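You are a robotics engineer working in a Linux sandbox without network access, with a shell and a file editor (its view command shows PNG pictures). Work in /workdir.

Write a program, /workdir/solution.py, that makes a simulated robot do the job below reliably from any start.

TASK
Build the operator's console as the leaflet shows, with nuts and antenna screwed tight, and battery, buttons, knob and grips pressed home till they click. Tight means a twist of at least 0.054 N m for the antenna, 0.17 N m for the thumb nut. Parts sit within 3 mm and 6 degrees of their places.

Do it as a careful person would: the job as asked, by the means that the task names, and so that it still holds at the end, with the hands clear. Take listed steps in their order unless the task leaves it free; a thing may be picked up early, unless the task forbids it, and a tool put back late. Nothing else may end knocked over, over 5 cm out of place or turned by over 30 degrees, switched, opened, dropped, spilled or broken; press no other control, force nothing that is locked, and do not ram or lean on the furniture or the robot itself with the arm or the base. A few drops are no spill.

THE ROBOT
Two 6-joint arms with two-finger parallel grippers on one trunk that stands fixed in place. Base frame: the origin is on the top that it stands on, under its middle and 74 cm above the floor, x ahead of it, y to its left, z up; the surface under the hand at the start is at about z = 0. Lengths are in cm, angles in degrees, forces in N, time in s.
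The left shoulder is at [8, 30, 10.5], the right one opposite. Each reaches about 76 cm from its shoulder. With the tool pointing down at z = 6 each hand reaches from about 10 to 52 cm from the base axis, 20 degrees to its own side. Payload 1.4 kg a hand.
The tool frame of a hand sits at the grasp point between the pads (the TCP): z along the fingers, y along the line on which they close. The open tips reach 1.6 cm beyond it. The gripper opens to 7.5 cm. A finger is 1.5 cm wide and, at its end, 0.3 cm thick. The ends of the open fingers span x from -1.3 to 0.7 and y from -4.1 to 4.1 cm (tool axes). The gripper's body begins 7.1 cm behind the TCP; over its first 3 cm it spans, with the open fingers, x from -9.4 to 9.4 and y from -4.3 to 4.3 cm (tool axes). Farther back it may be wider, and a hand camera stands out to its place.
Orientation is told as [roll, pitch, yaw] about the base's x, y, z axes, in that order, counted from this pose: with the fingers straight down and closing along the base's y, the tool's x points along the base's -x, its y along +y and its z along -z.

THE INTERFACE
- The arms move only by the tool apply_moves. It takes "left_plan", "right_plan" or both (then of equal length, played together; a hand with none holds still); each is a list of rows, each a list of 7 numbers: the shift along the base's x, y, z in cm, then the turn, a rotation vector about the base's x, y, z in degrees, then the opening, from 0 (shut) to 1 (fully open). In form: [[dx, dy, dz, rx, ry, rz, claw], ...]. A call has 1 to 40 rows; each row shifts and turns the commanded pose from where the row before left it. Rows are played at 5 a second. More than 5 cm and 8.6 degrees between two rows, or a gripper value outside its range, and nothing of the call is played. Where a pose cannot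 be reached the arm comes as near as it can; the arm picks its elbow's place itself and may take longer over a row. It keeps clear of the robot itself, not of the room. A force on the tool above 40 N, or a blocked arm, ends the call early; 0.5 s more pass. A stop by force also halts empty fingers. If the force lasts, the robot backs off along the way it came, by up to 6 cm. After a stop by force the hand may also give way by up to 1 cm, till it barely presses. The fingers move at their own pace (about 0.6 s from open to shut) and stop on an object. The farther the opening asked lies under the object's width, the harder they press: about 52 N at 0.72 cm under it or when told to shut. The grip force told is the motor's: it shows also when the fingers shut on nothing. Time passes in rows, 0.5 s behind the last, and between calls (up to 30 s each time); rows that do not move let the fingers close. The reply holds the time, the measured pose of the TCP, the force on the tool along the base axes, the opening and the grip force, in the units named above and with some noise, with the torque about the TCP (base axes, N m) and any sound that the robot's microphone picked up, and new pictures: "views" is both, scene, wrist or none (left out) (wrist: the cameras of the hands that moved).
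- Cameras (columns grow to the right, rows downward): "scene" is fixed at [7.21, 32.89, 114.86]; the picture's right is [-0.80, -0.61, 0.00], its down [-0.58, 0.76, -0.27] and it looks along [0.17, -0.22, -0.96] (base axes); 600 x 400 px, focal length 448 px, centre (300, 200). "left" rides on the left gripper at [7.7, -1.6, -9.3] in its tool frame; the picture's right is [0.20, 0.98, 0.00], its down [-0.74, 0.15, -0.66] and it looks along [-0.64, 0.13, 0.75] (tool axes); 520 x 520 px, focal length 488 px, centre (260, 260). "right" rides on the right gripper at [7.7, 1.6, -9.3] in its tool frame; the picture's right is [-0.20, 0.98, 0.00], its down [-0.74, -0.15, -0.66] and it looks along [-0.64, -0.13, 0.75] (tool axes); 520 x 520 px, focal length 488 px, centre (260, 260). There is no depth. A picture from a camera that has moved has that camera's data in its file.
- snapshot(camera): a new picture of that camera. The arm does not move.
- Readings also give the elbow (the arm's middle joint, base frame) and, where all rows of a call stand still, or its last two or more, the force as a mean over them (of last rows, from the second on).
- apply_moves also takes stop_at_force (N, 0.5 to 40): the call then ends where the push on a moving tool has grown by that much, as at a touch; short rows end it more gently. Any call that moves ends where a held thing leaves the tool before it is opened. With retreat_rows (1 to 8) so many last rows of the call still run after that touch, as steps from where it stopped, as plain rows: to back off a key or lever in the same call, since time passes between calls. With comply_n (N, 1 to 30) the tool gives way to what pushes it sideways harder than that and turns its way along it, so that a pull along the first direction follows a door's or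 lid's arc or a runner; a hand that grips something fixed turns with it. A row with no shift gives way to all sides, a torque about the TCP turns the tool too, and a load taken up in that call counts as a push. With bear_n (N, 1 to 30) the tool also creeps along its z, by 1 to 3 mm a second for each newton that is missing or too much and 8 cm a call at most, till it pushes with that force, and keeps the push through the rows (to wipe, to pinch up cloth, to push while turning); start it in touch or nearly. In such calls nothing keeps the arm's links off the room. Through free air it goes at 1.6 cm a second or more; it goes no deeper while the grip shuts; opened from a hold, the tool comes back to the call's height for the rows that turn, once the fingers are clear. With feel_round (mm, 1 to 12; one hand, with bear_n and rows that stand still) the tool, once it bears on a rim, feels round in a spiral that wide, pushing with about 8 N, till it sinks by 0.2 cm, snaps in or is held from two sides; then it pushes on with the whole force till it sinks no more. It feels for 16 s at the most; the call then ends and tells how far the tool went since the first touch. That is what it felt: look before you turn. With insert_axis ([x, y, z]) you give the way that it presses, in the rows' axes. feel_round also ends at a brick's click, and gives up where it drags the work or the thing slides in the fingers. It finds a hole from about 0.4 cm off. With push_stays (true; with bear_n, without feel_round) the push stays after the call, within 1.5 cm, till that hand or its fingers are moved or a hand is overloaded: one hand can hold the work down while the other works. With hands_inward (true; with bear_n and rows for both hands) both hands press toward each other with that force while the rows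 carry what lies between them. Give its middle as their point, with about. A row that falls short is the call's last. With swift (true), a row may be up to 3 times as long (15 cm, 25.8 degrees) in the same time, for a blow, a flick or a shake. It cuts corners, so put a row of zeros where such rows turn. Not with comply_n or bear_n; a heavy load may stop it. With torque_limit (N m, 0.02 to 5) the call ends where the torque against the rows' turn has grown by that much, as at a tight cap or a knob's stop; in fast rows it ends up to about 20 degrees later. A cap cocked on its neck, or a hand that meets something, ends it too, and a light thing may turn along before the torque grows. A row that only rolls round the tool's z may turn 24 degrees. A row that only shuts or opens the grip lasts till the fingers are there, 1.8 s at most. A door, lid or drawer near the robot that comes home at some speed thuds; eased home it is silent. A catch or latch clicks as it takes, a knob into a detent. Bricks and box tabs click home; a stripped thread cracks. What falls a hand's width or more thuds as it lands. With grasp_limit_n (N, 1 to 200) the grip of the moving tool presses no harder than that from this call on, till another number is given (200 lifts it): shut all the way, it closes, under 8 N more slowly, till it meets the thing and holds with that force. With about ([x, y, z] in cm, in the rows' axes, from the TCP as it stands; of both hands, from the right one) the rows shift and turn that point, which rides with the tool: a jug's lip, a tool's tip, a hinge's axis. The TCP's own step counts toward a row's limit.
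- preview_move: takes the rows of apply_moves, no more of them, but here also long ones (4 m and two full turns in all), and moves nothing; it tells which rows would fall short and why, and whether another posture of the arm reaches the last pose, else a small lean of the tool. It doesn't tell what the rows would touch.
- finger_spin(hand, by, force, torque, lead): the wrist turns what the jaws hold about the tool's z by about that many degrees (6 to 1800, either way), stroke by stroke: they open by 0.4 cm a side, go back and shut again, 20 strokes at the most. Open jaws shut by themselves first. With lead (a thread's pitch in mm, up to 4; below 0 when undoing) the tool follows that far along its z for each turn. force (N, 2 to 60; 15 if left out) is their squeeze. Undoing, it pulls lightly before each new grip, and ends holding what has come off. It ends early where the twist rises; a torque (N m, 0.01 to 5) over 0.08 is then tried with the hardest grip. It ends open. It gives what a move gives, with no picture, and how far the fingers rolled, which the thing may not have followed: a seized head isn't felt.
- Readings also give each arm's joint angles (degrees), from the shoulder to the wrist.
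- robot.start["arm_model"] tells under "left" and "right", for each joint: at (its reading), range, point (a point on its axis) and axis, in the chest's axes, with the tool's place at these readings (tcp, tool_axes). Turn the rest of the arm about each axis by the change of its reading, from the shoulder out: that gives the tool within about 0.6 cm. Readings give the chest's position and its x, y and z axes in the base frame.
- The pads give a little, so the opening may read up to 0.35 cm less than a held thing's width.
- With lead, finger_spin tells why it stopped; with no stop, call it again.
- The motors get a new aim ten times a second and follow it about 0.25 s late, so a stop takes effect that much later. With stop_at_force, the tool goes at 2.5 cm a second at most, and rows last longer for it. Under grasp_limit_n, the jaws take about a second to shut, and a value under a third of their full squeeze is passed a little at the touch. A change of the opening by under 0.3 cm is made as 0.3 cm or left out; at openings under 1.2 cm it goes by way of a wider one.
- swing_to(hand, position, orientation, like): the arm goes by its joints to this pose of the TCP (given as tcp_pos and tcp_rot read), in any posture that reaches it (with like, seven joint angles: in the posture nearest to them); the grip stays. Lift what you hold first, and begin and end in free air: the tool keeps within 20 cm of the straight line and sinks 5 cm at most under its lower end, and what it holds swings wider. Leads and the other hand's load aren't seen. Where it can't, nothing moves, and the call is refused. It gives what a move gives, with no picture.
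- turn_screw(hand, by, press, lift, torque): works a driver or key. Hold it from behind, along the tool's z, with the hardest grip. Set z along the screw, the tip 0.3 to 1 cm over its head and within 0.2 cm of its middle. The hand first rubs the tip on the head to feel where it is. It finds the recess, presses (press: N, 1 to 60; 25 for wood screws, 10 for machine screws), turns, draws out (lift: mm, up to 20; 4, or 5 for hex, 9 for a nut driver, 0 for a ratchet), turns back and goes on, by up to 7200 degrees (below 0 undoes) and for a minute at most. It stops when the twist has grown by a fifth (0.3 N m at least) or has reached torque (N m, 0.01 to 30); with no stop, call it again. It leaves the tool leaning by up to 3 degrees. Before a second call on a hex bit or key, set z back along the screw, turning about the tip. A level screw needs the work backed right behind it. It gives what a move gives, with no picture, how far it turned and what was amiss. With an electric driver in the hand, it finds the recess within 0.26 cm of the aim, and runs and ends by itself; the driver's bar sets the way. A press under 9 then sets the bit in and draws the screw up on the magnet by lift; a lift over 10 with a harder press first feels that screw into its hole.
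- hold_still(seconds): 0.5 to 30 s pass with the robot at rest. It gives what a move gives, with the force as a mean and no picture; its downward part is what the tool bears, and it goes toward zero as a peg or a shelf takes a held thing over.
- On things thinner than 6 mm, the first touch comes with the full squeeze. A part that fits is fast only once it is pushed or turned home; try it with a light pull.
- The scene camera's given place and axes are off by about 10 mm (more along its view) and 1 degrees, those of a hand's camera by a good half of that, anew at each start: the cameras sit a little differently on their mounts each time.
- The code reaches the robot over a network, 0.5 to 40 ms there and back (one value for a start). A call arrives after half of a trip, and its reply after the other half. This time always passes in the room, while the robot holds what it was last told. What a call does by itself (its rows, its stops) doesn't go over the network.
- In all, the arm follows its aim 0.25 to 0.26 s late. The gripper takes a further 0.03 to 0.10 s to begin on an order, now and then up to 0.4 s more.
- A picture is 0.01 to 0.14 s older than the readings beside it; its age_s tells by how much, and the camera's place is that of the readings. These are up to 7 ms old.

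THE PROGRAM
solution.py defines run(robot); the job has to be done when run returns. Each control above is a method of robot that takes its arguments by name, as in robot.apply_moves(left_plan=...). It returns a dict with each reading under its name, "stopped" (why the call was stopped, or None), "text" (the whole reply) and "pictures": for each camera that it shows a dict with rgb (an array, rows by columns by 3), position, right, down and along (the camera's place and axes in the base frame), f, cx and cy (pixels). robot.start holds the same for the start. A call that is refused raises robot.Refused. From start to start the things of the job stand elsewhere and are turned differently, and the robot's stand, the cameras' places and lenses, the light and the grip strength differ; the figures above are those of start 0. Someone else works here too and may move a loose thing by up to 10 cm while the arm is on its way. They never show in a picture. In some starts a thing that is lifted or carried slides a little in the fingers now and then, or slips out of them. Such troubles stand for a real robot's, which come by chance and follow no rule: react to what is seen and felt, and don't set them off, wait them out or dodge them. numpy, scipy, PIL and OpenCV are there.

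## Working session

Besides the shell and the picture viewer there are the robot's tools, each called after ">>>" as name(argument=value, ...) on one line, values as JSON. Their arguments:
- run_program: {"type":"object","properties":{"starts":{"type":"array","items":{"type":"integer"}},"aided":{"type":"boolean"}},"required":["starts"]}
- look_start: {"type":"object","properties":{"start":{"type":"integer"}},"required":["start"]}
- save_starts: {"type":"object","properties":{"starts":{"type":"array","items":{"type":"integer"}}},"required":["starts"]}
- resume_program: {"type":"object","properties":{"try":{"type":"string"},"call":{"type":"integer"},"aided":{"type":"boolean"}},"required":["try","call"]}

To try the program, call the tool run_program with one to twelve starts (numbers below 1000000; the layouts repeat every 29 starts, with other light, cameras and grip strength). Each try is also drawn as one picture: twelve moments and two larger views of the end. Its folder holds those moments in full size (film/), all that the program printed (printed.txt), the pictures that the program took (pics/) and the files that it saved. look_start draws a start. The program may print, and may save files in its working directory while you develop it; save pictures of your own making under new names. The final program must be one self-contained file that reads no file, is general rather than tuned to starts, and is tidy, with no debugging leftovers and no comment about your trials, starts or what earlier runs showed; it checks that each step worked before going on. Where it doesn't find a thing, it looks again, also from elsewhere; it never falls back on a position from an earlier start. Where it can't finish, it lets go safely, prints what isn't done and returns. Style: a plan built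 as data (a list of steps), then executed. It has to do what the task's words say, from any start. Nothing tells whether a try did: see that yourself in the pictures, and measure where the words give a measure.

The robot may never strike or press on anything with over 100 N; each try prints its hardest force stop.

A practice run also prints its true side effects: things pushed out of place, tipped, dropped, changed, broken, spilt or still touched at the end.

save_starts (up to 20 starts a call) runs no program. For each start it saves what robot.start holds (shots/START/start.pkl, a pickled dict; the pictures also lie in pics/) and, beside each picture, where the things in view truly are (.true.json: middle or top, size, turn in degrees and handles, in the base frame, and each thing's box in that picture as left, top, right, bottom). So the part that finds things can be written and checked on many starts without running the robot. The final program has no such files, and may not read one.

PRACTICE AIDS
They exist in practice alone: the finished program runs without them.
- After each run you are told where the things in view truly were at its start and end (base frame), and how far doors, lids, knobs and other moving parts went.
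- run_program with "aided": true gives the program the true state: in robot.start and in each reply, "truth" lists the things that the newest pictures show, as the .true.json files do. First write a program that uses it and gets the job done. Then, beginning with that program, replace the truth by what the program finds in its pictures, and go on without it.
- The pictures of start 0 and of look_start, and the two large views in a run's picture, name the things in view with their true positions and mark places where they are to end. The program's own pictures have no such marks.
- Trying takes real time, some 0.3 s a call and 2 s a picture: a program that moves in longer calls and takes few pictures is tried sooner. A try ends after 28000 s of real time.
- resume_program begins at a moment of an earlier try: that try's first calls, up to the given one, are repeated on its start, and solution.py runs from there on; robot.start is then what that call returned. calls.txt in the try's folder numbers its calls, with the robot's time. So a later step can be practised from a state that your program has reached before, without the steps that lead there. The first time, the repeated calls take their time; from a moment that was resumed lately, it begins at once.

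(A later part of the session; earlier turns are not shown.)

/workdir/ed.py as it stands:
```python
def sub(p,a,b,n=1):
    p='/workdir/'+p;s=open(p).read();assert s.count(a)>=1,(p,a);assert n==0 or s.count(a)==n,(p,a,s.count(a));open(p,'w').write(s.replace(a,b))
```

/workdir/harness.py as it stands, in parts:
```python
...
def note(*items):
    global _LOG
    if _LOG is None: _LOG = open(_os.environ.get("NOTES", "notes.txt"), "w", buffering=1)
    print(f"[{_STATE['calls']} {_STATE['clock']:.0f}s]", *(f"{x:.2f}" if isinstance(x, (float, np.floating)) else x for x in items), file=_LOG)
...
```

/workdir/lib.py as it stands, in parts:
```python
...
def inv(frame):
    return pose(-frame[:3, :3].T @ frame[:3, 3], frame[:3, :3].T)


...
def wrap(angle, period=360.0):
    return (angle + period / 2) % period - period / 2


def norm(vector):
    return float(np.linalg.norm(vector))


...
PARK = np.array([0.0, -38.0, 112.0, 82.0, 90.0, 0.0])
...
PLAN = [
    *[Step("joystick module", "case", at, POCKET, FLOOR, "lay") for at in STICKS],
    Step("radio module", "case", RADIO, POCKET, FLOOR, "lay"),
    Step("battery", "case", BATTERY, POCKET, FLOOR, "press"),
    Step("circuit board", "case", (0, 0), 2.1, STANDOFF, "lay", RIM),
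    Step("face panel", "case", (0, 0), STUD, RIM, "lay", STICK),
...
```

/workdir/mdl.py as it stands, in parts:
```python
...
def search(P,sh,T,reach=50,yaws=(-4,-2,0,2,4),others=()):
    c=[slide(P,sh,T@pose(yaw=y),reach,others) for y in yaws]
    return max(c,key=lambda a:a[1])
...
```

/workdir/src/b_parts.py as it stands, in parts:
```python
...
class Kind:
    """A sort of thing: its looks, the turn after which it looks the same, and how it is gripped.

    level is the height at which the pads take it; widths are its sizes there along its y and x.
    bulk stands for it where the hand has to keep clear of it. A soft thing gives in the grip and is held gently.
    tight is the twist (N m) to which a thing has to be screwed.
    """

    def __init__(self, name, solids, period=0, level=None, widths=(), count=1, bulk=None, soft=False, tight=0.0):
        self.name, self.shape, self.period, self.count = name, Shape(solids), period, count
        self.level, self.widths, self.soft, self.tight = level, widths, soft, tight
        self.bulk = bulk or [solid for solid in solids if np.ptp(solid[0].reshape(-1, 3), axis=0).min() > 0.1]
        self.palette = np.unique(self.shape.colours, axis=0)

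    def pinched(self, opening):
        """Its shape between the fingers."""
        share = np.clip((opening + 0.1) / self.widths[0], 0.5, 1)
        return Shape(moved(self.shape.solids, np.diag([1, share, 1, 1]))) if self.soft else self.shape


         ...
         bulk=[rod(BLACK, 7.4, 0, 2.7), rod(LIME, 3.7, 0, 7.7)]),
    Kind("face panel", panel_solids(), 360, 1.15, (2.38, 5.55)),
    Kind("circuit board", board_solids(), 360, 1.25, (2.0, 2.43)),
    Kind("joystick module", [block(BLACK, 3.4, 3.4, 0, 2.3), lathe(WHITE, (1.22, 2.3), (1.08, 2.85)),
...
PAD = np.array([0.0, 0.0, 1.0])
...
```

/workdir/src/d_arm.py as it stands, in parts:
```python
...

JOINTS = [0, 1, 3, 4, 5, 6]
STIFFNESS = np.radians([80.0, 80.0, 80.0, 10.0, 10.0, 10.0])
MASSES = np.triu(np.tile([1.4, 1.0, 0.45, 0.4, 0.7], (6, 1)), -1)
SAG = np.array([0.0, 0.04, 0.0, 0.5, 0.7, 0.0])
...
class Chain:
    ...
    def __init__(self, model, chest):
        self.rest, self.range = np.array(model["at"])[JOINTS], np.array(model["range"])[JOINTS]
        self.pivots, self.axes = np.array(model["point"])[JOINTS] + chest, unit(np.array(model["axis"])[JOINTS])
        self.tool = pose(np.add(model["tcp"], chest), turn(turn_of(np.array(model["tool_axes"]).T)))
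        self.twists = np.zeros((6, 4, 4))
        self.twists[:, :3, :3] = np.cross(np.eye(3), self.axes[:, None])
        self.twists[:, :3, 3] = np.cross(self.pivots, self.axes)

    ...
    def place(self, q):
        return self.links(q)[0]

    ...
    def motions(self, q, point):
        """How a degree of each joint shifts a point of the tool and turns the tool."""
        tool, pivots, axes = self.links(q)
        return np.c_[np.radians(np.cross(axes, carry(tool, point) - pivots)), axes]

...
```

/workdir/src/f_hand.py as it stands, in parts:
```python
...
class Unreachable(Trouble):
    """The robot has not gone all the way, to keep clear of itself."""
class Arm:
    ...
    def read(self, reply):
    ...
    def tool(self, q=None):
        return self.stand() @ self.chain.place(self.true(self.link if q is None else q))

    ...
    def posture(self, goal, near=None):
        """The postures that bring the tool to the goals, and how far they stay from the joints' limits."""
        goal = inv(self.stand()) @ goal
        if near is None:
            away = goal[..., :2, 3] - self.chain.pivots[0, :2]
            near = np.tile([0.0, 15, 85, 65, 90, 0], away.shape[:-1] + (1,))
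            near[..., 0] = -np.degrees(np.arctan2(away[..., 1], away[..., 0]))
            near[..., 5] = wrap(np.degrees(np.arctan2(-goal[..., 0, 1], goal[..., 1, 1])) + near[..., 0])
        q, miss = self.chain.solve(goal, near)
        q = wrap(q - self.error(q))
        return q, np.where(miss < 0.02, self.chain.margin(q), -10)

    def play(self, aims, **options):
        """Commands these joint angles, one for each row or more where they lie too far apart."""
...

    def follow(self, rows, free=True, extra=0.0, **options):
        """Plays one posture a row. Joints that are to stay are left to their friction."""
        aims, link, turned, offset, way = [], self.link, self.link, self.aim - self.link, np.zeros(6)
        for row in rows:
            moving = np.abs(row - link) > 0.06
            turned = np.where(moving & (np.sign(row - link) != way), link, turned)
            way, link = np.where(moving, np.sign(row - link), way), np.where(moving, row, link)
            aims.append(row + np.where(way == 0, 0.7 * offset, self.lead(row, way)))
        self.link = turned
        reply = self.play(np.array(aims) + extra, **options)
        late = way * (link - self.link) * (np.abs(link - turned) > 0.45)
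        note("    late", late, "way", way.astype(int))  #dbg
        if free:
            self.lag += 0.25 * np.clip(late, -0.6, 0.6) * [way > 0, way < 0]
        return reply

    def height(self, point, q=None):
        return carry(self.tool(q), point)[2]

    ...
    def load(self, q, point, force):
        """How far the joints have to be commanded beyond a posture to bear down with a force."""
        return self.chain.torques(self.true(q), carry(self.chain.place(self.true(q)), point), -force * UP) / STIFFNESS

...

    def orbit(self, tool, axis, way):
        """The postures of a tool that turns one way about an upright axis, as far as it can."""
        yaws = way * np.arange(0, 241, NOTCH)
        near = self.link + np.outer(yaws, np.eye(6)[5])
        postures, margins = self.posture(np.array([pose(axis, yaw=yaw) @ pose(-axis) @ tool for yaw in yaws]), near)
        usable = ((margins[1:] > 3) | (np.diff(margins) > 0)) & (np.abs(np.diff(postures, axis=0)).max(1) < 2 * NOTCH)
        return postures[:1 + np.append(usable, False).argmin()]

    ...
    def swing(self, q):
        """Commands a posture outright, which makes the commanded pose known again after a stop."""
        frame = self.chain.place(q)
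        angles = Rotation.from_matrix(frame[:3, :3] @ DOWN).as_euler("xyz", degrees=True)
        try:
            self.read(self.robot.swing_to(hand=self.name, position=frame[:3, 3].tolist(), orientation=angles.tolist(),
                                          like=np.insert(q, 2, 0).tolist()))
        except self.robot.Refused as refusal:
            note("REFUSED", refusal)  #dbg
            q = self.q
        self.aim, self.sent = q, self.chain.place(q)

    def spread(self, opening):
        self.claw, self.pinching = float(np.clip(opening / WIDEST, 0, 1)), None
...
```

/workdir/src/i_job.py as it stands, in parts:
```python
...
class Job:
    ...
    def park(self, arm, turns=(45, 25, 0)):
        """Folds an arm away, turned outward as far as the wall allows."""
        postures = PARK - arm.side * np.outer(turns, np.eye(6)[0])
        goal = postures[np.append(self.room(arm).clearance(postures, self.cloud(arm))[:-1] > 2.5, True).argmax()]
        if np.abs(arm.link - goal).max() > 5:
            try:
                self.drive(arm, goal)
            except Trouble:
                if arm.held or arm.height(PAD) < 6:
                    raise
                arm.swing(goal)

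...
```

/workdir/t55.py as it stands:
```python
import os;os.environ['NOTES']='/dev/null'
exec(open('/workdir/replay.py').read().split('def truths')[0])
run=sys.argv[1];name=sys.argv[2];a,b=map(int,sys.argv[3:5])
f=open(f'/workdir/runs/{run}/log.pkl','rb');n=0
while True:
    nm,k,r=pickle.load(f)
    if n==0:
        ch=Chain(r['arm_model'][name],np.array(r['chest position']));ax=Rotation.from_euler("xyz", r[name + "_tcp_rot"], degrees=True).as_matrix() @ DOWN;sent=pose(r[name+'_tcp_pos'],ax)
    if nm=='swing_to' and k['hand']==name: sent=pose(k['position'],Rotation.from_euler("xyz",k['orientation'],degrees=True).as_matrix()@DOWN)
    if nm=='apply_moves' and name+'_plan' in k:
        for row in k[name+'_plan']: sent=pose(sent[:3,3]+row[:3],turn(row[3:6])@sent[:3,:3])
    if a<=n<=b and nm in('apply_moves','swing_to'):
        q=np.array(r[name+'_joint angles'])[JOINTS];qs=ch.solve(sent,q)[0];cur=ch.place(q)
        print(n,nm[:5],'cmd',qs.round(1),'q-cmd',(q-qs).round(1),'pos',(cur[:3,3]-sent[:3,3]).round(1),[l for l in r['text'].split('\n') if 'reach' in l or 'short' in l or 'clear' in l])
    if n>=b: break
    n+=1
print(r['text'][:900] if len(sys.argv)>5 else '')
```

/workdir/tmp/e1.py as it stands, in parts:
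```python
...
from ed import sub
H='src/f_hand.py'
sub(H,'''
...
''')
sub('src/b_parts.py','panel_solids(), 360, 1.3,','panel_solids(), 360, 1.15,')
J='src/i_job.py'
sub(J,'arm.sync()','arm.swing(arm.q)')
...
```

```bash
cd /workdir; mkdir -p backup/src_06; cp src/*.py backup/src_06/; python - <<'E'
from ed import sub
# mirrored joints
sub('src/i_job.py',"postures = PARK - arm.side * np.outer(turns, np.eye(6)[0])","postures = PARK - np.outer(turns, np.eye(6)[0])")
sub('src/f_hand.py',"near[..., 0] = -np.degrees(np.arctan2(away[..., 1], away[..., 0]))","near[..., 0] = -self.side * np.degrees(np.arctan2(away[..., 1], away[..., 0]))")
sub('src/f_hand.py',"wrap(np.degrees(np.arctan2(-goal[..., 0, 1], goal[..., 1, 1])) + near[..., 0])","wrap(self.side * np.degrees(np.arctan2(-goal[..., 0, 1], goal[..., 1, 1])) + near[..., 0])")
sub('src/f_hand.py',"near = self.link + np.outer(yaws, np.eye(6)[5])","near = self.link + self.side * np.outer(yaws, np.eye(6)[5])")
# F
sub('src/d_arm.py','''        self.pivots, self.axes = np.array''','''        self.range[2, 0] = STRAIGHTEST
        self.pivots, self.axes = np.array''')
sub('src/d_arm.py','''JOINTS = [0, 1, 3, 4, 5, 6]
''','''JOINTS = [0, 1, 3, 4, 5, 6]
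STRAIGHTEST = 26.0
''')
# D, E
sub('src/f_hand.py','''    def follow(self, rows, free=True, extra=0.0, **options):
        """Plays one posture a row. Joints that are to stay are left to their friction."""
        aims, link, turned, offset, way = [], self.link, self.link, self.aim - self.link, np.zeros(6)
''','''    def follow(self, rows, free=True, **options):
        """Plays one posture a row. Joints that are to stay are left to their friction."""
        lifts = [self.load(row, PAD, -self.held.kind.weight if self.held else 0) for row in rows]
        aims, link, turned, offset, way = [], self.link, self.link, self.aim - self.link - lifts[0], np.zeros(6)
''')
sub('src/f_hand.py','''        reply = self.play(np.array(aims) + extra, **options)
''','''        reply = self.play(np.add(aims, lifts), **options)
        if free and np.abs(link - self.link).max() > 3:
            note("DRIFT", link - self.link)  #dbg
            reply = self.swing(self.aim)
            if np.abs(link - self.link).max() > 3:
                self.swing(self.q)
                raise Unreachable("the arm does not follow")
''')
sub('src/f_hand.py','''            self.lag += 0.25 * np.clip(late, -0.6, 0.6) * [way > 0, way < 0]
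''','''            self.lag = np.clip(self.lag + 0.25 * np.clip(late, -0.6, 0.6) * [way > 0, way < 0], -0.8, 0.8)
''')
sub('src/f_hand.py','''        self.aim, self.sent = q, self.chain.place(q)
''','''        self.aim, self.sent = q, self.chain.place(q)
        return {**self.reply, "pictures": {}}
''')
sub('src/f_hand.py','''    def orbit(self''','''    def wiggle(self, point, height):
        """Rubs round in growing circles, bearing on as before, until a point of the tool is under a height."""
        centre, start, phases = self.aim, self.tool()[:3, 3], np.linspace(0, 2 * np.pi, 11)[1:]
        for radius in np.arange(0.5, 1.25, 0.12):
            if self.height(point) < height or norm((self.tool()[:3, 3] - start)[:2]) > 0.5:
                break
            steps = radius * np.c_[np.cos(phases), np.sin(phases), np.zeros((10, 3)), 4 * np.sin(2 * phases)]
            self.play(centre + steps @ np.linalg.inv(self.chain.motions(centre, point)))
            note("   wiggle", radius, self.height(point) - height, self.tool()[:3, 3] - start)  #dbg
        if self.aim is not centre:
            self.play([centre])
        return self.height(point) < height

    def orbit(self''')
sub('src/b_parts.py','''    tight is the twist (N m) to which a thing has to be screwed.
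    """

    def __init__(self, name, solids, period=0, level=None, widths=(), count=1, bulk=None, soft=False, tight=0.0):''','''    tight is the twist (N m) to which a thing has to be screwed; weight (N) is told where it matters to the arm.
    """

    def __init__(self, name, solids, period=0, level=None, widths=(), count=1, bulk=None, soft=False, tight=0.0,
                 weight=0.0):''')
sub('src/b_parts.py',"self.level, self.widths, self.soft, self.tight = level, widths, soft, tight","self.level, self.widths, self.soft, self.tight, self.weight = level, widths, soft, tight, weight")
sub('src/b_parts.py',"360, 1.15, (2.38, 5.55)),","360, 1.15, (2.38, 5.55), weight=2.4),")
sub('src/b_parts.py',"360, 1.25, (2.0, 2.43)),","360, 1.25, (2.0, 2.43), weight=0.6),")
E
grep -h "GRIP" runs/030*/notes.txt runs/029*/notes.txt | sed 's/.*off \[//; s/\]//' | awk '{printf "%.2f\n", sqrt($1*$1+$2*$2)}' | sort -n | awk '{a[NR]=$1} END{print NR, a[int(NR*.5)], a[int(NR*.9)], a[int(NR*.97)], a[int(NR*.99)], a[NR]}'
grep -h "  home" runs/030*/notes.txt | wc -l; python - <<'E'
import re,glob
import numpy as np
L=[]
for f in sorted(glob.glob('/workdir/runs/0[23][90]_*/notes.txt')):
    if '/020' in f or '/039' in f: continue
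    for l in open(f):
        m=re.search(r'late \[(.*?)\]',l)
        if m:
            v=np.array(m.group(1).split(),float)
            if np.abs(v).max()>2.2: L.append((f.split('/')[-2],l[:90]))
print(len(L))
E
```

```text
421 0.06 0.20 0.39 0.71 0.96
1535
442
```

```bash
cd /workdir; python - <<'E'
import re,glob,collections
import numpy as np
C=collections.Counter()
for f in sorted(glob.glob('/workdir/runs/029_*/notes.txt')+glob.glob('/workdir/runs/030_*/notes.txt')):
    ls=open(f).read().split('\n')
    for i,l in enumerate(ls):
        m=re.search(r'late \[(.*?)\]',l)
        if m:
            v=np.array(m.group(1).split(),float)
            if np.abs(v).max()>2.2:
                nx=[x for x in ls[i+1:i+25] if re.search('SUNK|SPUN|home|settle|trim|PUSH|TROUBLE|late|GAUGE|PLAN',x)][:1]
                tag=re.search('SUNK|SPUN back|SPUN|home|settle|trim|PUSH|TROUBLE|late|GAUGE|PLAN',nx[0]).group(0) if nx else '?'
                C[tag]+=1
                if tag not in('SUNK','SPUN','TROUBLE'): print(f.split('/')[-2],tag,l[:70])
print(C)
E
grep -h "GRIP" runs/030*/notes.txt runs/029*/notes.txt | awk '{s=$0; sub(/.*off \[/,"",s); split(s,a," "); if (sqrt(a[1]*a[1]+a[2]*a[2])>0.4) print}' | cut -c1-150
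```

```text
029_start1 late [49 104s]     late [ 0.   -2.02  1.86  6.2   0.   -0.  ] way [ 0 -1 -1
029_start1 home [53 119s]     late [-0.08  0.16 -1.64 -3.04 -0.2   0.28] way [ 1  1  1
029_start1 late [56 126s]     late [ 0.    0.95  3.01  2.17 -0.01 -0.  ] way [-1 -1  1
029_start1 late [192 315s]     late [-0.54  0.56  1.18  2.36 -1.47 -0.  ] way [ 1  1  
029_start1 late [194 319s]     late [0.   2.82 2.46 4.08 0.49 0.16] way [-1  1  1 -1 -
029_start1 late [195 322s]     late [ 0.    4.41  0.   -0.    0.    0.  ] way [0 1 0 0
029_start1 late [255 459s]     late [-0.18  0.12  0.47  0.45  0.   -2.29] way [-1 -1  
029_start1 late [272 505s]     late [-0.98 -0.2   0.35  0.31  0.24  4.06] way [-1 -1  
029_start1 late [297 569s]     late [-0.4   0.07  0.21 -2.32  0.04  0.4 ] way [ 1  1 -
029_start1 late [306 596s]     late [ 2.03 -0.39  0.12 -1.25 -1.01  2.27] way [-1 -1  
029_start1 late [319 634s]     late [-0.42 -0.49 -0.13 -0.23 -0.51  2.22] way [-1  1  
029_start1 late [321 639s]     late [-0.14  0.11  0.4  -0.45 -0.08 -2.29] way [ 1  1 -
029_start1 late [343 699s]     late [ 0.06 -0.5  -0.44 -0.2  -0.04  4.28] way [-1 -1  
029_start1 late [387 815s]     late [-0.2  -0.51 -0.21 -0.05 -0.27  2.29] way [-1  1  
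029_start1 late [410 880s]     late [ 0.26 -0.61 -0.32 -0.44 -0.35  4.09] way [-1 -1  
029_start1 late [435 944s]     late [-0.55  0.24  0.65 -2.44 -0.07  0.21] way [ 1  1 -
029_start1 late [443 968s]     late [-0.26  0.82 -1.19  0.57 -3.45  1.67] way [-1  1 -
029_start1 late [457 1011s]     late [ 0.34 -0.42 -0.29 -0.29 -0.05  2.34] way [-1  1 
029_start1 late [480 1075s]     late [ 0.65 -0.59 -0.32 -1.13 -0.65  3.99] way [-1 -1 
029_start10 home [812 1269s]     late [ 0.05  0.43  2.27 -0.21 -0.03  0.29] way [ 1  1 
029_start12 home [34 78s]     late [-0.65  0.64  1.3   2.68 -0.52 -0.01] way [ 1 -1  1 
029_start12 GAUGE [1062 1642s]     late [-0.    1.18 -4.17 -1.61  0.   -0.  ] way [-1 -1
029_start2 GAUGE [206 297s]     late [ 0.    0.85 -3.32 -1.42  0.    0.  ] way [ 0 -1 -
029_start2 SPUN back [502 825s]     late [-0.   -1.08 -0.48 -0.4  -0.55 -2.38] way [-1 -1  
029_start2 SPUN back [518 857s]     late [-0.   -1.19 -0.53 -0.25 -0.5  -2.21] way [-1 -1  
029_start2 SPUN back [534 889s]     late [-0.96 -1.21 -0.57 -0.56 -0.46 -2.21] way [-1 -1  
029_start2 SPUN back [551 922s]     late [-0.   -1.16 -0.72 -0.47 -0.53 -2.37] way [-1 -1  
029_start2 SPUN back [577 958s]     late [-0.   -1.52 -0.83 -0.31 -0.46 -2.34] way [-1 -1  
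029_start2 home [592 978s]     late [-0.98 -0.69 -0.16 -0.06 -0.72 -2.96] way [-1  1  
029_start2 home [593 980s]     late [ 0.9  -1.05  1.02  0.45 -0.17  2.46] way [ 1  1  
029_start2 SPUN back [664 1100s]     late [-0.   -0.88 -0.79 -0.1  -0.3  -2.44] way [-1 -1 
029_start2 SPUN back [679 1131s]     late [-0.4  -0.72 -0.52  0.01 -0.37 -2.34] way [-1 -1 
029_start2 home [702 1159s]     late [-1.06 -1.24  1.39  1.5  -0.    2.44] way [-1  1 
029_start2 home [703 1161s]     late [ 0.88 -0.65  0.78  0.45 -0.    2.34] way [ 1  1 
029_start2 trim [720 1181s]     late [ 1.06 -0.    0.68 -0.12  0.23  2.91] way [ 1  1 
029_start2 home [729 1193s]     late [ 0.27  0.   -0.01 -0.    0.    2.82] way [ 1  1 
029_start2 home [753 1227s]     late [-0.72  1.39 -2.65 -0.63 -0.24 -2.07] way [ 1  1 
029_start2 late [754 1229s]     late [-0.    1.24 -2.65 -1.43  0.    0.9 ] way [ 1  1 
029_start2 trim [770 1248s]     late [0.   1.25 2.5  0.61 0.25 0.67] way [-1  1 -1  1 
029_start2 home [847 1350s]     late [-0.73 -0.48  0.05 -0.4  -0.32  2.31] way [-1  1 
029_start2 home [999 1559s]     late [-2.25 -0.    1.54  0.95 -0.09  2.52] way [-1  1 
029_start2 home [1086 1676s]     late [-1.41  1.26 -3.02 -0.99 -1.23 -1.64] way [ 1  1
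029_start2 late [1087 1678s]     late [-0.    0.94 -2.77 -2.04 -0.51 -1.36] way [ 1  1
029_start2 late [1097 1690s]     late [ 0.45  0.71  2.25  0.63 -0.34 -1.02] way [-1  1
029_start2 late [1114 1711s]     late [ 0.    0.65  2.26  0.63  0.04 -1.16] way [-1  1
029_start2 home [1127 1728s]     late [ 0.63  0.72 -3.19 -0.41 -0.06 -0.89] way [-1  1
029_start2 late [1128 1730s]     late [-0.    0.17 -2.72 -1.23 -0.   -0.  ] way [ 1  1
029_start2 late [1131 1733s]     late [ 0.52  0.49  2.9   0.89  0.25 -1.38] way [-1  1
029_start2 late [1143 1748s]     late [ 0.36 -0.    2.44  0.59  0.07 -1.18] way [-1 -1
029_start2 late [1262 1928s]     late [-0.74 -2.28 -2.45 -0.03  0.62 -2.41] way [ 1  1
029_start2 late [1269 1945s]     late [ 0.05 -2.31  1.29  0.52  0.86 -1.96] way [-1  1
029_start2 late [1454 2404s]     late [-0.12  1.04  2.7   0.    0.13  0.12] way [-1  1
029_start4 late [6 16s]     late [-0.05 -0.39  0.59 -2.28  0.07 -0.22] way [-1  1 -1 -
029_start4 late [118 201s]     late [ 0.   -1.51 -1.37  3.63 -0.    0.  ] way [ 0 -1 -
029_start4 home [220 340s]     late [-0.93 -0.56  0.8   2.82  0.   -0.11] way [ 1  1  
029_start4 late [1155 1742s]     late [ 1.33 -0.12  0.08 -0.68 -0.75  2.35] way [-1 -1
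029_start5 home [918 1351s]     late [-0.68 -2.06 -3.05 -0.34  0.4   0.44] way [ 1 -1 
029_start5 late [919 1353s]     late [ 0.45  0.7  -2.24 -0.27 -0.    0.3 ] way [-1  1 
029_start6 home [73 134s]     late [-0.25 -1.01  0.98  7.28  0.06 -0.34] way [ 1  1 -1
029_start6 PLAN [183 290s]     late [ 0.18 -0.48  0.16  2.66  0.8   0.45] way [ 1  1  
029_start6 home [184 295s]     late [ 0.06 -0.03  5.45 -4.5   0.04 -0.06] way [-1  1 -
029_start6 late [199 313s]     late [-0.    0.91  1.52  4.55  0.   -0.  ] way [ 1  1  
029_start6 late [200 315s]     late [-0.    2.48  0.    0.   -0.   -0.  ] way [0 1 0 0
029_start7 home [178 278s]     late [ 0.    2.26 -0.    0.    0.    0.  ] way [0 1 0 0
029_start7 late [180 279s]     late [ 0.5  -2.45  0.06  1.48  0.84  0.77] way [-1 -1  
029_start7 trim [181 281s]     late [ 0.    2.44 -0.    0.    0.    0.  ] way [0 1 0 0
029_start7 trim [189 293s]     late [ 0.    0.   -0.    1.18  2.25  0.74] way [ 0  0  
029_start7 trim [190 294s]     late [0.   0.   0.   1.41 2.25 0.67] way [ 0  0  0 -1  
029_start7 trim [195 301s]     late [ 0.   2.3 -0.   0.   0.   0. ] way [0 1 0 0 0 0]
029_start7 late [201 309s]     late [-0.14 -0.87  0.4  -0.77 -3.28 -0.84] way [-1 -1  
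029_start7 trim [203 312s]     late [ 0.    0.   -0.   -0.47  2.7  -0.31] way [0 0 0 1
029_start7 trim [204 313s]     late [ 0.    0.   -0.    0.44  2.66 -0.75] way [ 0  0  
029_start7 trim [205 315s]     late [ 0.    0.   -0.    0.35  2.5   0.41] way [ 0  0  
029_start7 home [206 316s]     late [ 0.   -0.    0.    0.44  2.27  0.47] way [ 0  0  
029_start7 late [208 318s]     late [-0.24 -0.    0.57 -0.61  3.05 -0.53] way [ 1 -1  
029_start7 home [868 1304s]     late [-0.49  1.28 -2.21 -0.36 -0.15 -0.37] way [-1  1 
029_start7 home [869 1306s]     late [-0.    1.42 -2.57 -1.12 -0.   -0.46] way [ 1  1 
029_start7 PLAN [1040 1534s]     late [-0.   -0.18 -2.41 -0.14 -0.   -0.  ] way [-1 -1
029_start7 PLAN [1247 1833s]     late [-0.   -0.43 -2.29  0.32 -0.    0.  ] way [-1 -1
029_start7 home [1492 2185s]     late [ 0.05  1.18 -2.34 -0.32  0.21 -1.61] way [-1  1
029_start7 home [1493 2187s]     late [ 0.    1.47 -2.54 -1.12  0.    0.04] way [-1  1
029_start7 late [1513 2213s]     late [ 0.24  1.3  -2.76 -1.09  0.52  0.27] way [-1  1
029_start7 trim [1514 2214s]     late [-0.   -2.86 -0.    0.    0.    0.  ] way [ 0 -1
029_start7 late [1526 2231s]     late [ 0.06  0.97 -2.51 -0.62  0.14 -0.01] way [-1  1
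029_start7 PLAN [1778 2581s]     late [-0.   -0.49 -3.74  0.46  0.   -0.  ] way [-1 -1
029_start7 home [1789 2589s]     late [-2.88  2.17  0.66 -2.58 -0.03  1.36] way [-1  1
029_start7 late [1790 2592s]     late [-2.73  1.75 -3.68 -1.8  -0.52 -3.2 ] way [-1  1
029_start7 home [1791 2593s]     late [ 0.   -3.28  0.    1.25 -0.    0.  ] way [ 0 -1
029_start7 late [1793 2595s]     late [-2.5   1.83  0.35  2.21  0.07  1.54] way [-1  1
029_start7 trim [1794 2596s]     late [ 0.   -2.95  0.    0.84  0.   -0.  ] way [ 0 -1
029_start7 trim [1795 2597s]     late [ 0.    0.   -0.    2.35  0.08  0.  ] way [ 0  0
029_start7 trim [1806 2612s]     late [ 0.   -2.56  0.27  1.86  0.    0.  ] way [ 0 -1
029_start7 settle [1826 2637s]     late [ 0.    1.14 -3.45 -1.6   0.    0.  ] way [ 0  1
029_start7 home [1835 2644s]     late [-2.55  1.4   0.48 -0.   -0.08  0.87] way [-1  1
029_start7 late [1836 2647s]     late [-2.52  1.45 -3.64 -1.83 -0.   -0.  ] way [-1  1
029_start7 home [1837 2648s]     late [ 0.   -2.41  0.    0.31  0.    0.  ] way [ 0 -1
029_start7 trim [1840 2651s]     late [ 0.   -2.33  0.    0.21  0.   -0.  ] way [ 0 -1
029_start7 settle [1843 2654s]     late [ 0.    1.42 -3.16 -1.57  0.    0.  ] way [ 0  1
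029_start7 home [1852 2665s]     late [ 0.96  0.   -3.42 -1.58 -0.24 -3.41] way [ 1  1
029_start7 home [1859 2673s]     late [-2.84  0.46 -3.61 -2.34 -0.7   1.39] way [-1  1
029_start7 late [1860 2675s]     late [-2.34 -0.35 -3.5  -2.48 -0.8  -3.62] way [-1  1
029_start7 settle [1874 2692s]     late [ 0.    0.29 -3.03 -0.69  0.    0.  ] way [ 0  1
029_start7 late [1990 2773s]     late [-2.01  0.71 -2.83 -0.77  0.58 -2.27] way [-1  1
029_start7 late [1991 2776s]     late [-2.08 -2.16 -2.81 -1.11  0.28 -2.4 ] way [-1 -1
029_start7 late [2000 2802s]     late [ 0.68 -1.73 -2.34 -1.    0.7   0.9 ] way [ 1 -1
029_start7 late [2001 2805s]     late [-1.89  0.38 -0.28 -0.54  0.01 -2.67] way [-1  1
029_start7 late [2002 2807s]     late [-1.97  0.57  0.24  0.37  0.42 -2.49] way [-1  1
029_start7 late [2003 2808s]     late [-1.6  -2.03 -2.65 -0.96 -0.   -1.89] way [-1 -1
029_start7 late [2004 2811s]     late [-1.43 -1.56 -2.3  -1.09  0.06  0.38] way [-1 -1
029_start7 late [2008 2820s]     late [-1.8  -0.28 -0.91 -0.97  0.13 -2.23] way [-1  1
029_start7 late [2018 2850s]     late [ 0.09 -1.47 -2.21 -0.25 -0.25 -1.35] way [ 1 -1
029_start7 home [2622 3995s]     late [-0.45 -1.51 -3.5  -2.01 -1.12  0.93] way [ 1  1
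029_start7 PLAN [2676 4067s]     late [ 0.    1.03  2.35 -0.86  0.    0.  ] way [ 0 -1
029_start7 late [2677 4073s]     late [-0.64 -0.44 -0.26 -2.66 -0.61 -0.2 ] way [-1 -1
029_start7 PUSH [2793 4238s]     late [0.   0.98 2.04 2.8  0.   0.  ] way [ 1  1  1 -1
029_start7 late [2866 4352s]     late [ 0.31  1.21 -2.55 -0.58 -0.61  0.21] way [-1 -1
029_start8 home [950 1480s]     late [-0.    0.14  2.41  0.87  0.32 -0.  ] way [-1 -1 
029_start8 late [1005 1560s]     late [ 2.29 -1.05  0.13  0.09 -1.65  3.19] way [-1 -1
029_start8 late [1073 1661s]     late [ 2.56 -1.08 -0.33 -0.   -1.52  1.9 ] way [-1 -1
029_start9 home [59 131s]     late [-0.12  1.18  3.03  0.42 -0.07  0.04] way [ 1  1 -1
029_start9 late [1074 1475s]     late [ 1.59 -2.35 -0.6  -0.56 -1.22  2.47] way [-1 -1
029_start9 late [1147 1583s]     late [ 3.11 -1.45 -0.16 -0.   -2.08 -1.99] way [-1 -1
030_start1 trim [230 365s]     late [ 0.    1.82 -3.41 -0.   -0.22 -0.57] way [ 1 -1 -
030_start1 late [823 1351s]     late [ 0.   -0.47  7.13 -0.    0.    0.  ] way [ 0 -1 
030_start1 home [829 1367s]     late [ 0.13 -0.87 -0.    2.68  0.   -0.16] way [-1  1 
030_start1 late [861 1411s]     late [ 0.   -4.35 -0.    2.68 -0.    0.  ] way [ 0 -1 
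030_start16 home [748 1230s]     late [-0.26 -1.32 -3.69 -0.82 -0.32 -0.27] way [-1  1 
030_start16 home [830 1349s]     late [  2.5    3.21   2.5   -0.27 -12.72   3.67] way [
030_start16 home [841 1363s]     late [ 1.52 -0.72 -1.53  1.7  -0.    2.34] way [ 1  1 
030_start16 late [876 1405s]     late [-1.35 -0.32  0.61  0.13 -0.94 -2.46] way [-1  1 
030_start16 home [889 1411s]     late [-3.69 -0.5  -0.74  0.34 -1.35  4.08] way [-1  1 
030_start16 home [890 1413s]     late [ 3.23 -0.44 -0.57 -0.28  1.24  3.71] way [ 1  1 
030_start16 trim [896 1419s]     late [3.35 0.14 0.38 0.32 1.53 3.53] way [ 1 -1 -1  1 
030_start16 late [907 1433s]     late [ 1.07  1.55  1.9  -1.27 -2.24  2.54] way [ 1  1 
030_start16 home [1098 1658s]     late [-7.24  2.26 -2.65 -0.29 -4.21 -0.  ] way [ 1  1
030_start16 home [1099 1660s]     late [-0.    1.37 -2.18 -1.31  4.76 -0.  ] way [ 1  1
030_start16 trim [1101 1661s]     late [ 6.58  1.46 -0.   -1.76  4.75  5.86] way [-1  1
030_start16 trim [1102 1663s]     late [-0.   -0.   -0.   -1.11 -3.95 -0.  ] way [ 0  0
030_start16 trim [1103 1665s]     late [-0.   -0.   -0.    1.52  4.   -0.  ] way [ 0  0
030_start16 trim [1104 1666s]     late [-0.   -0.   -0.    1.    3.14 -0.  ] way [ 0  0
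030_start16 home [1105 1668s]     late [-0.   -0.   -0.    0.81  2.62 -0.  ] way [ 0  0
030_start16 trim [1107 1670s]     late [ 6.56  1.17 -2.47 -1.28  4.23  5.61] way [-1  1
030_start16 trim [1108 1672s]     late [-0.   -0.   -0.   -1.27 -3.55  0.  ] way [ 0  0
030_start16 trim [1109 1673s]     late [-0.   -0.   -0.    1.37  3.66 -0.  ] way [ 0  0
030_start16 trim [1110 1674s]     late [-0.   -0.   -0.    0.91  2.35 -0.  ] way [ 0  0
030_start16 home [1111 1676s]     late [-0.   -0.   -0.    0.54  3.57 -0.  ] way [ 0  0
030_start16 trim [1113 1678s]     late [ 5.92  1.24 -2.54 -1.51  3.59  4.73] way [-1  1
030_start16 trim [1114 1680s]     late [-0.   -0.   -0.   -1.23 -3.54 -0.  ] way [ 0  0
030_start16 trim [1115 1681s]     late [-0.   -0.   -0.    0.8   3.41 -0.  ] way [ 0  0
030_start16 home [1117 1684s]     late [-0.   -0.   -0.   -0.37 -3.53 -0.  ] way [ 0  0
030_start16 trim [1119 1687s]     late [ 5.79  1.74 -2.4  -0.71  3.03  4.61] way [-1  1
030_start16 trim [1120 1688s]     late [-0.   -0.   -0.   -0.55 -3.17 -0.  ] way [ 0  0
030_start16 trim [1121 1690s]     late [-0.   -0.   -0.   -0.41  2.24 -0.  ] way [ 0  0
030_start16 trim [1123 1692s]     late [ 5.77  0.75 -2.25 -1.01  2.9   4.77] way [-1  1
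030_start16 trim [1124 1693s]     late [-0.    0.   -0.   -0.2  -3.04 -0.  ] way [ 0  0
030_start16 trim [1126 1696s]     late [-0.   -0.   -0.    0.25 -2.81 -0.  ] way [ 0  0
030_start16 home [1127 1698s]     late [-0.   -0.   -0.    0.37  2.62 -0.  ] way [ 0  0
030_start16 trim [1129 1700s]     late [ 5.57  1.65 -2.18 -0.61  2.3   4.42] way [-1  1
030_start16 trim [1130 1702s]     late [-0.  -0.  -0.   0.  -2.6 -0. ] way [ 0  0  0 -1
030_start16 trim [1132 1705s]     late [-0.   -0.   -0.    0.63 -2.51 -0.  ] way [ 0  0
030_start16 late [1143 1722s]     late [-0.94 -0.99 -0.91 -2.86 -0.6   0.15] way [-1 -1
030_start16 late [1156 1756s]     late [-3.76 -0.65  0.69  3.23 -4.88  5.98] way [-1  1
030_start16 late [1157 1758s]     late [ 9.03 -0.43 -1.04 -5.84  6.79 12.69] way [ 1 -1
030_start17 PUSH [909 1424s]     late [0.   0.68 1.91 2.31 0.   0.  ] way [ 0  1  1 -1 
030_start2 trim [710 1109s]     late [-0.    0.   -0.   -3.56  0.92  0.  ] way [ 0  0 
030_start2 SPUN back [757 1187s]     late [ 0.   -1.03 -0.29 -6.03  0.    0.55] way [-1 -1 
030_start2 trim [760 1192s]     late [-0.    0.    0.    2.46  2.98  0.  ] way [0 0 0 
030_start2 trim [761 1193s]     late [-0.    0.   -0.    2.88  2.98  0.  ] way [0 0 0 
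030_start2 trim [762 1195s]     late [-0.    0.    0.    2.8   2.94  0.  ] way [0 0 0 
030_start2 home [768 1209s]     late [ 0.12 -0.   -0.52 -5.   -7.81 -0.28] way [-1 -1 
030_start2 late [769 1211s]     late [ 0.    4.51  3.94 -2.07  0.62 -0.  ] way [ 0  1 
030_start2 home [770 1215s]     late [ 0.    6.67  0.   -0.    0.    0.  ] way [0 1 0 
030_start2 late [772 1218s]     late [ 0.03  4.28  4.39 -1.62  0.21 -0.5 ] way [ 1  1 
030_start2 trim [773 1222s]     late [ 0.    6.73  0.   -0.    0.    0.  ] way [0 1 0 
030_start2 home [783 1244s]     late [-0.15 -0.54 -0.02 -4.56 -1.46 -0.11] way [ 1 -1 
030_start2 late [784 1247s]     late [ 0.   -0.95 -0.5  -4.93 -7.62 -0.  ] way [-1  1 
030_start2 trim [789 1253s]     late [ 0.    0.   -0.   -1.89 -7.7   0.  ] way [ 0  0 
030_start2 trim [790 1255s]     late [ 0.    0.    0.   -4.39 -0.58  0.  ] way [ 0  0 
030_start2 home [792 1258s]     late [ 0.    0.    0.   -3.06  0.17  0.  ] way [ 0  0 
030_start2 trim [795 1262s]     late [ 0.    0.    0.   -4.36 -7.14 -0.  ] way [ 0  0 
030_start2 home [798 1266s]     late [ 0.    0.    0.   -2.91 -0.   -0.  ] way [ 0  0 
030_start2 trim [803 1272s]     late [ 0.    0.   -0.   -2.77  0.61  0.  ] way [ 0  0 
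030_start2 home [805 1276s]     late [ 0.    0.    0.   -4.32 -7.06  0.  ] way [ 0  0 
030_start2 trim [809 1280s]     late [ 0.    0.   -0.   -4.13 -7.14 -0.  ] way [ 0  0 
030_start2 home [812 1285s]     late [ 0.    0.   -0.   -2.81  0.21 -0.  ] way [ 0  0 
030_start2 trim [815 1289s]     late [ 0.    0.   -0.   -3.25 -6.71  0.  ] way [ 0  0 
030_start2 trim [817 1292s]     late [ 0.    0.   -0.   -2.81  0.2   0.  ] way [ 0  0 
030_start2 trim [820 1295s]     late [ 0.   -0.    0.   -3.11 -6.72  0.  ] way [ 0  0 
030_start2 SPUN back [843 1335s]     late [ 0.   -0.2  -0.06 -2.77 -0.43  1.04] way [-1 -1 
030_start2 SPUN back [858 1366s]     late [ 0.   -0.28 -0.29 -3.16 -0.5   0.81] way [-1 -1 
030_start2 SPUN back [883 1404s]     late [ 0.   -0.14 -0.25 -3.09 -0.45  0.76] way [-1 -1 
030_start2 trim [884 1406s]     late [ 0.    0.   -0.    0.18 -6.7   0.  ] way [ 0  0 
030_start2 home [908 1437s]     late [-0.14 -0.63 -0.2  -2.48 -0.47  0.04] way [-1  1 
030_start2 late [909 1439s]     late [ 0.   -0.43  0.17 -2.71 -0.    0.  ] way [-1  1 
030_start2 trim [913 1443s]     late [ 0.    0.    0.   -2.73 -0.    0.  ] way [ 0  0 
030_start2 trim [920 1452s]     late [ 0.   -0.    0.   -2.85 -0.17  0.  ] way [ 0  0 
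030_start2 home [921 1454s]     late [ 0.   -0.    0.    0.03 -6.37  0.  ] way [ 0  0 
030_start2 trim [924 1457s]     late [ 0.   -0.    0.    0.04 -6.18  0.  ] way [ 0  0 
030_start2 trim [928 1462s]     late [ 0.    0.    0.   -2.57 -0.    0.  ] way [ 0  0 
030_start2 trim [929 1464s]     late [ 0.    0.   -0.   -0.15 -5.92  0.  ] way [ 0  0 
030_start2 home [931 1467s]     late [ 0.    0.    0.   -2.78 -0.01  0.  ] way [ 0  0 
030_start2 trim [933 1468s]     late [ 0.    0.   -0.    0.26 -5.83  0.  ] way [ 0  0 
030_start2 trim [938 1475s]     late [ 0.    0.   -0.    0.06 -5.87  0.  ] way [ 0  0 
030_start2 home [958 1501s]     late [ 0.    0.   -0.   -1.69 -5.49  0.  ] way [ 0  0 
030_start2 trim [962 1506s]     late [ 0.   -0.    0.    0.03 -5.33  0.  ] way [ 0  0 
030_start2 trim [967 1512s]     late [ 0.   -0.    0.   -1.29 -5.22  0.  ] way [ 0  0 
030_start2 trim [980 1534s]     late [-0.    0.   -0.    0.03 -4.98  0.  ] way [ 0  0 
030_start2 trim [1005 1564s]     late [ 0.   -0.    0.   -0.32 -4.8   0.  ] way [ 0  0
030_start2 trim [1009 1569s]     late [ 0.    0.    0.   -0.39 -4.77  0.  ] way [ 0  0
030_start2 trim [1014 1576s]     late [ 0.   -0.    0.    0.   -4.61  0.  ] way [ 0  0
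030_start2 trim [1018 1580s]     late [ 0.    0.    0.   -0.13 -4.44  0.  ] way [ 0  0
030_start2 trim [1023 1587s]     late [ 0.    0.    0.   -0.16 -4.41  0.  ] way [ 0  0
030_start2 trim [1027 1591s]     late [ 0.    0.    0.    0.12 -4.03  0.  ] way [ 0  0
030_start2 home [1036 1605s]     late [ 0.   -0.16  0.2   0.4  -3.92 -0.  ] way [-1  1
030_start2 trim [1047 1616s]     late [ 0.   -0.   -0.   -0.   -3.68  0.  ] way [ 0  0
030_start2 trim [1060 1634s]     late [-0.    0.   -0.   -0.02 -3.58 -0.  ] way [ 0  0
030_start2 home [1092 1684s]     late [ 0.11 -0.15 -0.19 -0.32 -3.94 -0.05] way [ 1  1
030_start2 trim [1106 1706s]     late [-0.    0.   -0.   -0.12 -3.38  0.  ] way [ 0  0
030_start2 trim [1113 1715s]     late [ 0.    0.    0.   -0.   -3.29  0.  ] way [ 0  0
030_start2 home [1133 1749s]     late [ 0.06  0.04  0.09 -0.03 -3.44  0.32] way [-1 -1
030_start2 home [1153 1774s]     late [ 0.29  0.06  0.1   0.44 -3.14  0.25] way [-1  1
030_start2 trim [1156 1778s]     late [ 0.   -0.   -0.   -0.21 -2.77  0.  ] way [ 0  0
030_start2 trim [1171 1797s]     late [ 0.    0.   -0.   -0.22 -2.74  0.  ] way [ 0  0
030_start2 home [1191 1828s]     late [ 0.14  0.   -0.17  0.45 -2.73 -0.07] way [-1  1
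030_start2 trim [1199 1837s]     late [ 0.    0.23  0.06  0.   -2.35  0.  ] way [-1 -1
030_start25 late [218 331s]     late [ 0.39 -2.32 -1.05  0.58  0.   -0.05] way [ 1 -1  
030_start25 late [331 484s]     late [-0.08  0.7   2.4  -0.43 -0.93 -0.79] way [-1 -1  
030_start25 late [332 487s]     late [ 0.97 -0.08  1.73 -4.58 -0.05  0.18] way [ 1 -1  
030_start25 late [333 491s]     late [-0.27 -1.5  -2.97 -0.27 -1.18 -0.36] way [-1  1 -
030_start25 late [334 493s]     late [-0.2   0.74  2.53  0.16 -0.81 -1.3 ] way [-1 -1  
030_start25 PLAN [335 495s]     late [-0.35  1.11  2.42 -4.28 -0.76 -0.33] way [-1 -1  
030_start25 PLAN [340 507s]     late [ 0.    0.    0.   -2.55  0.   -0.  ] way [ 0  0  
030_start3 home [84 149s]     late [ 0.14 -1.25 -2.24 -0.11 -0.23  0.55] way [ 1  1 -1
030_start3 home [218 335s]     late [-0.18 -2.46 -1.79 -1.35 -0.42 -0.39] way [ 1  1 -
030_start6 home [85 152s]     late [-0.29 -0.44  0.08  6.83 -0.13 -0.23] way [ 1  1 -1
030_start6 PLAN [188 298s]     late [ 0.21 -1.45 -0.33  2.64  0.71  0.62] way [ 1  1  
030_start6 PLAN [191 312s]     late [ 0.15  0.23 -0.25  2.4   0.57  0.36] way [ 1 -1  
030_start6 home [192 318s]     late [-0.11 -1.13  3.14 -2.84  0.19 -0.18] way [-1  1 -
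030_start7 home [109 178s]     late [-0.21 -1.59 -2.9  -1.38 -0.24  0.23] way [ 1  1 -
Counter({'SPUN': 179, 'late': 74, 'trim': 73, 'home': 65, 'TROUBLE': 21, 'SPUN back': 11, 'PLAN': 9, 'settle': 3, 'SUNK': 3, 'GAUGE': 2, 'PUSH': 2})
[944 1473s] GRIP dust boot left opening 2.60 pad in part [ 0.36 -0.01  0.94] off [-0.32 -0.25 -0.07 -8.43 -1.49 12.68]
[1262 1920s] GRIP dust boot right opening 2.85 pad in part [-0.02  0.02  0.93] off [  0.4    0.57   0.49  53.55   0.19 -72.51]
[198 325s] GRIP face panel left opening 2.38 pad in part [-0.46 -0.01  1.2 ] off [-0.46  0.01  0.08  0.04  0.26 -0.01]
[798 1288s] GRIP yellow button left opening 1.64 pad in part [0.15 0.02 0.97] off [  0.27   0.42   0.11  24.69  -0.14 -86.16]
[1036 1602s] GRIP ball grip right opening 2.48 pad in part [0.04 0.02 1.46] off [  0.62  -0.58   0.34 -59.22  -1.07  86.57]
[1135 1675s] GRIP ball grip left opening 2.54 pad in part [-0.08  0.1   1.85] off [  0.92   0.15   0.57  66.54 -25.98 -90.34]
[1039 1609s] GRIP stop button right opening 3.01 pad in part [0.72 0.04 1.28] off [-0.8  -0.03  0.03 -4.11  4.8  -0.01]
[1576 2525s] GRIP ball grip right opening 2.50 pad in part [0.18 0.05 1.22] off [  0.36   0.61   0.37  38.69   0.1  -81.47]
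[129 221s] GRIP radio module left opening 3.49 pad in part [ 0.02 -0.73  1.84] off [-0.71  0.02  0.16 -0.09 -0.27  0.34]
[951 1391s] GRIP antenna right opening 1.27 pad in part [-0.04  0.02  1.07] off [  0.36  -0.55   0.43 -52.02   1.9   73.46]
[1052 1552s] GRIP antenna right opening 1.25 pad in part [-0.42 -0.01  1.24] off [  -0.39   -0.22   -0.04   -1.94   -0.71 -150.13]
[1582 2309s] GRIP antenna right opening 1.22 pad in part [ 0.8  -0.    1.12] off [  0.82  -0.44   0.09 -10.01   0.98 150.02]
[2506 3830s] GRIP stop button right opening 3.10 pad in part [ 0.05 -0.04  1.71] off [  0.91  -0.29   0.56 -65.79 -26.52  90.8 ]
```

```bash
cd /workdir; grep -E '^\[(8[3-6]) ' runs/030_start6/notes.txt | grep -vE 'track|blob' | cut -c1-150 | head; python t55.py 030_start6 left 84 86 | cut -c1-160;python t55.py 030_start6 right 84 86 | cut -c1-160; python t55.py 030_start16 left 748 749 | cut -c1-160;python t55.py 030_start16 right 748 749 | cut -c1-160; python t55.py 030_start2 right 708 711 | cut -c1-160; python t55.py 030_start2 right 756 762 | cut -c1-160;  grep -E '^\[(75[6-9]|76[0-4]) ' runs/030_start2/notes.txt | grep -vE 'track|blob|late' | cut -c1-150 | head -12
```

```text
[83 144s]     late [0.   0.23 0.05 0.16 0.   0.  ] way [ 0 -1 -1  1  0  0]
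[83 144s] LOOK right [26.98  1.14  9.81] seen ['case', 'green button']
[83 144s] GAUGE joystick module edges 0.86 like 0.68 surprise 0.93 share 0.98 [-0.03 -0.05 -0.13  0.7   0.09  0.18]
[83 144s] TRUTH joystick module [27.5 16.   4.3] -90.00 tilt 0 foot [0.7, 7.9]
[83 144s] TRUTH joystick module [27.5  0.   4.3] -90.00 tilt 0 foot [0.7, 7.9]
[83 144s] DONE joystick module
[83 144s] CHECKPOINT 2 call 83
[83 144s] PLAN radio module 11.89 left [51.21  5.47] lean [-8. -0.] None 1.80
[84 146s]     late [-0.22 -0.43  0.09 -0.49 -0.49  0.65] way [-1 -1  1  1 -1 -1]
[85 152s]     late [-0.29 -0.44  0.08  6.83 -0.13 -0.23] way [ 1  1 -1  1  1 -1]
84 apply cmd [-45.7 -38.5 112.7  82.8  88.8  -1. ] q-cmd [ 0.3  0.3 -0.4 -0.6  0.1  0.7] pos [0.3 0.2 0.2] []
85 apply cmd [ 38.7  58.6  27.1  86.3  99.7 -96.1] q-cmd [-0.1 -1.2  1.2 -7.8 -1.   0.5] pos [ 2.1 -1.9  1.1] []
86 apply cmd [ 37.7  56.5  39.2  75.3  97.2 -94.2] q-cmd [ 0.4  2.5 -0.7  1.3  0.7 -0.8] pos [-0.4  0.1 -1.9] []

84 apply cmd [ 44.4 -38.5 112.9  83.   88.9  -1.1] q-cmd [ 0.2  0.1 -1.  -0.5  0.5  1.6] pos [0.3 0.3 0.5] []
85 apply cmd [ 44.4 -38.5 112.9  83.   88.9  -1.1] q-cmd [ 0.2 -0.  -0.8 -0.5  0.5  0.8] pos [0.3 0.2 0.4] []
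86 apply cmd [ 44.4 -38.5 112.9  83.   88.9  -1.1] q-cmd [ 0.2 -0.  -0.7 -0.5  0.5  0.8] pos [0.3 0.2 0.4] []

748 apply cmd [  31.5   53.8   39.2   84.4   97.  -113. ] q-cmd [ 0.1 -0.3 -2.4  0.1  0.5  0.7] pos [ 0.6 -0.3  1.5] []
749 apply cmd [  32.4   52.1   51.5   72.7   98.7 -113.9] q-cmd [-0.5  1.6 -1.   1.  -0.8  0.3] pos [-0.1  0.3 -1. ] []

748 apply cmd [ 44.4 -38.4 112.9  82.9  88.9   1.1] q-cmd [ 0.3  0.1 -0.2 -0.1  0.2 -0.2] pos [0.1 0.  0.1] []
749 apply cmd [ 44.4 -38.4 112.9  82.9  88.9   1.1] q-cmd [ 0.3  0.1 -0.2 -0.1  0.2 -0.2] pos [0.1 0.  0.1] []

708 apply cmd [ 25.6   7.5 102.8  67.2  86.2 -98.7] q-cmd [-0.6  1.9  1.1 -0.5 -0.8  0.7] pos [-0.4 -0.3 -1.5] []
710 apply cmd [ 25.4   8.1 103.1  59.3  86.7 -98.4] q-cmd [-0.3  1.3  0.9  3.5 -1.8  0.5] pos [-2.  -0.6 -1.5] []
711 apply cmd [ 25.3   8.5 103.4  66.7  86.9 -98.2] q-cmd [-0.2  0.9  0.6 -0.6 -1.3  0.2] pos [-0.2  0.2 -0.8] []

756 apply cmd [ 14.5  13.  101.3  70.8  92.7 112. ] q-cmd [-0.1  0.1  0.  -0.2  0.2  0.7] pos [ 0.1 -0.1 -0.1] []
757 apply cmd [  26.2    7.3  108.3   57.    90.  -110.6] q-cmd [ 1.1  1.  -0.6  0.5 -2.2  1.5] pos [-0.5  1.2 -0.5] []
758 apply cmd [  26.5   10.5  108.1   57.2   89.4 -110.1] q-cmd [ 0.8 -1.7 -0.4  0.1 -1.6  0.4] pos [-0.1  1.   1. ] []
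759 apply cmd [  26.7   11.2  107.9   57.3   89.  -109.9] q-cmd [ 0.6 -1.5 -0.2 -0.5 -1.2  0.2] pos [0.1 0.9 0.9] []
760 apply cmd [  26.8   10.7  107.9   61.6   91.9 -109.8] q-cmd [ 0.5 -1.  -0.2 -4.2 -3.9  0.1] pos [1.1 2.1 0.5] []
761 apply cmd [  26.9   10.4  107.8   62.3   92.1 -109.8] q-cmd [ 0.4 -0.7 -0.2 -4.7 -4.1 -0. ] pos [1.3 2.2 0.4] []
762 apply cmd [  27.    10.2  107.7   62.6   92.2 -109.7] q-cmd [ 0.4 -0.6 -0.1 -4.8 -4.2 -0.3] pos [1.2 2.3 0.3] []

[757 1187s] LOOK right [ 38.16 -17.29   7.55] seen ['case', 'face panel', 'circuit board']
[757 1187s] SPUN back [1.56 2.01 0.62] rest 4.74
[757 1187s] GAUGE antenna edges 0.47 like 0.61 surprise 15.86 share 0.98 [-0.25  0.01 -0.55  0.34 -2.23 -0.3 ]
[758 1189s]    settle 0.40
[759 1190s]    settle -0.08
[759 1190s]    trim [-17.91 -21.87  -0.  ]
[760 1192s]    trim [-16.16 -21.05  -0.  ]
[761 1193s]    trim [-15.62 -20.8   -0.  ]
[762 1195s]    trim [-15.12 -20.78  -0.  ]
[764 1197s] SPUN grip [ 0.64  0.85 -0.05] 0.00
[764 1197s] TROUBLE the fingers have missed the antenna
```

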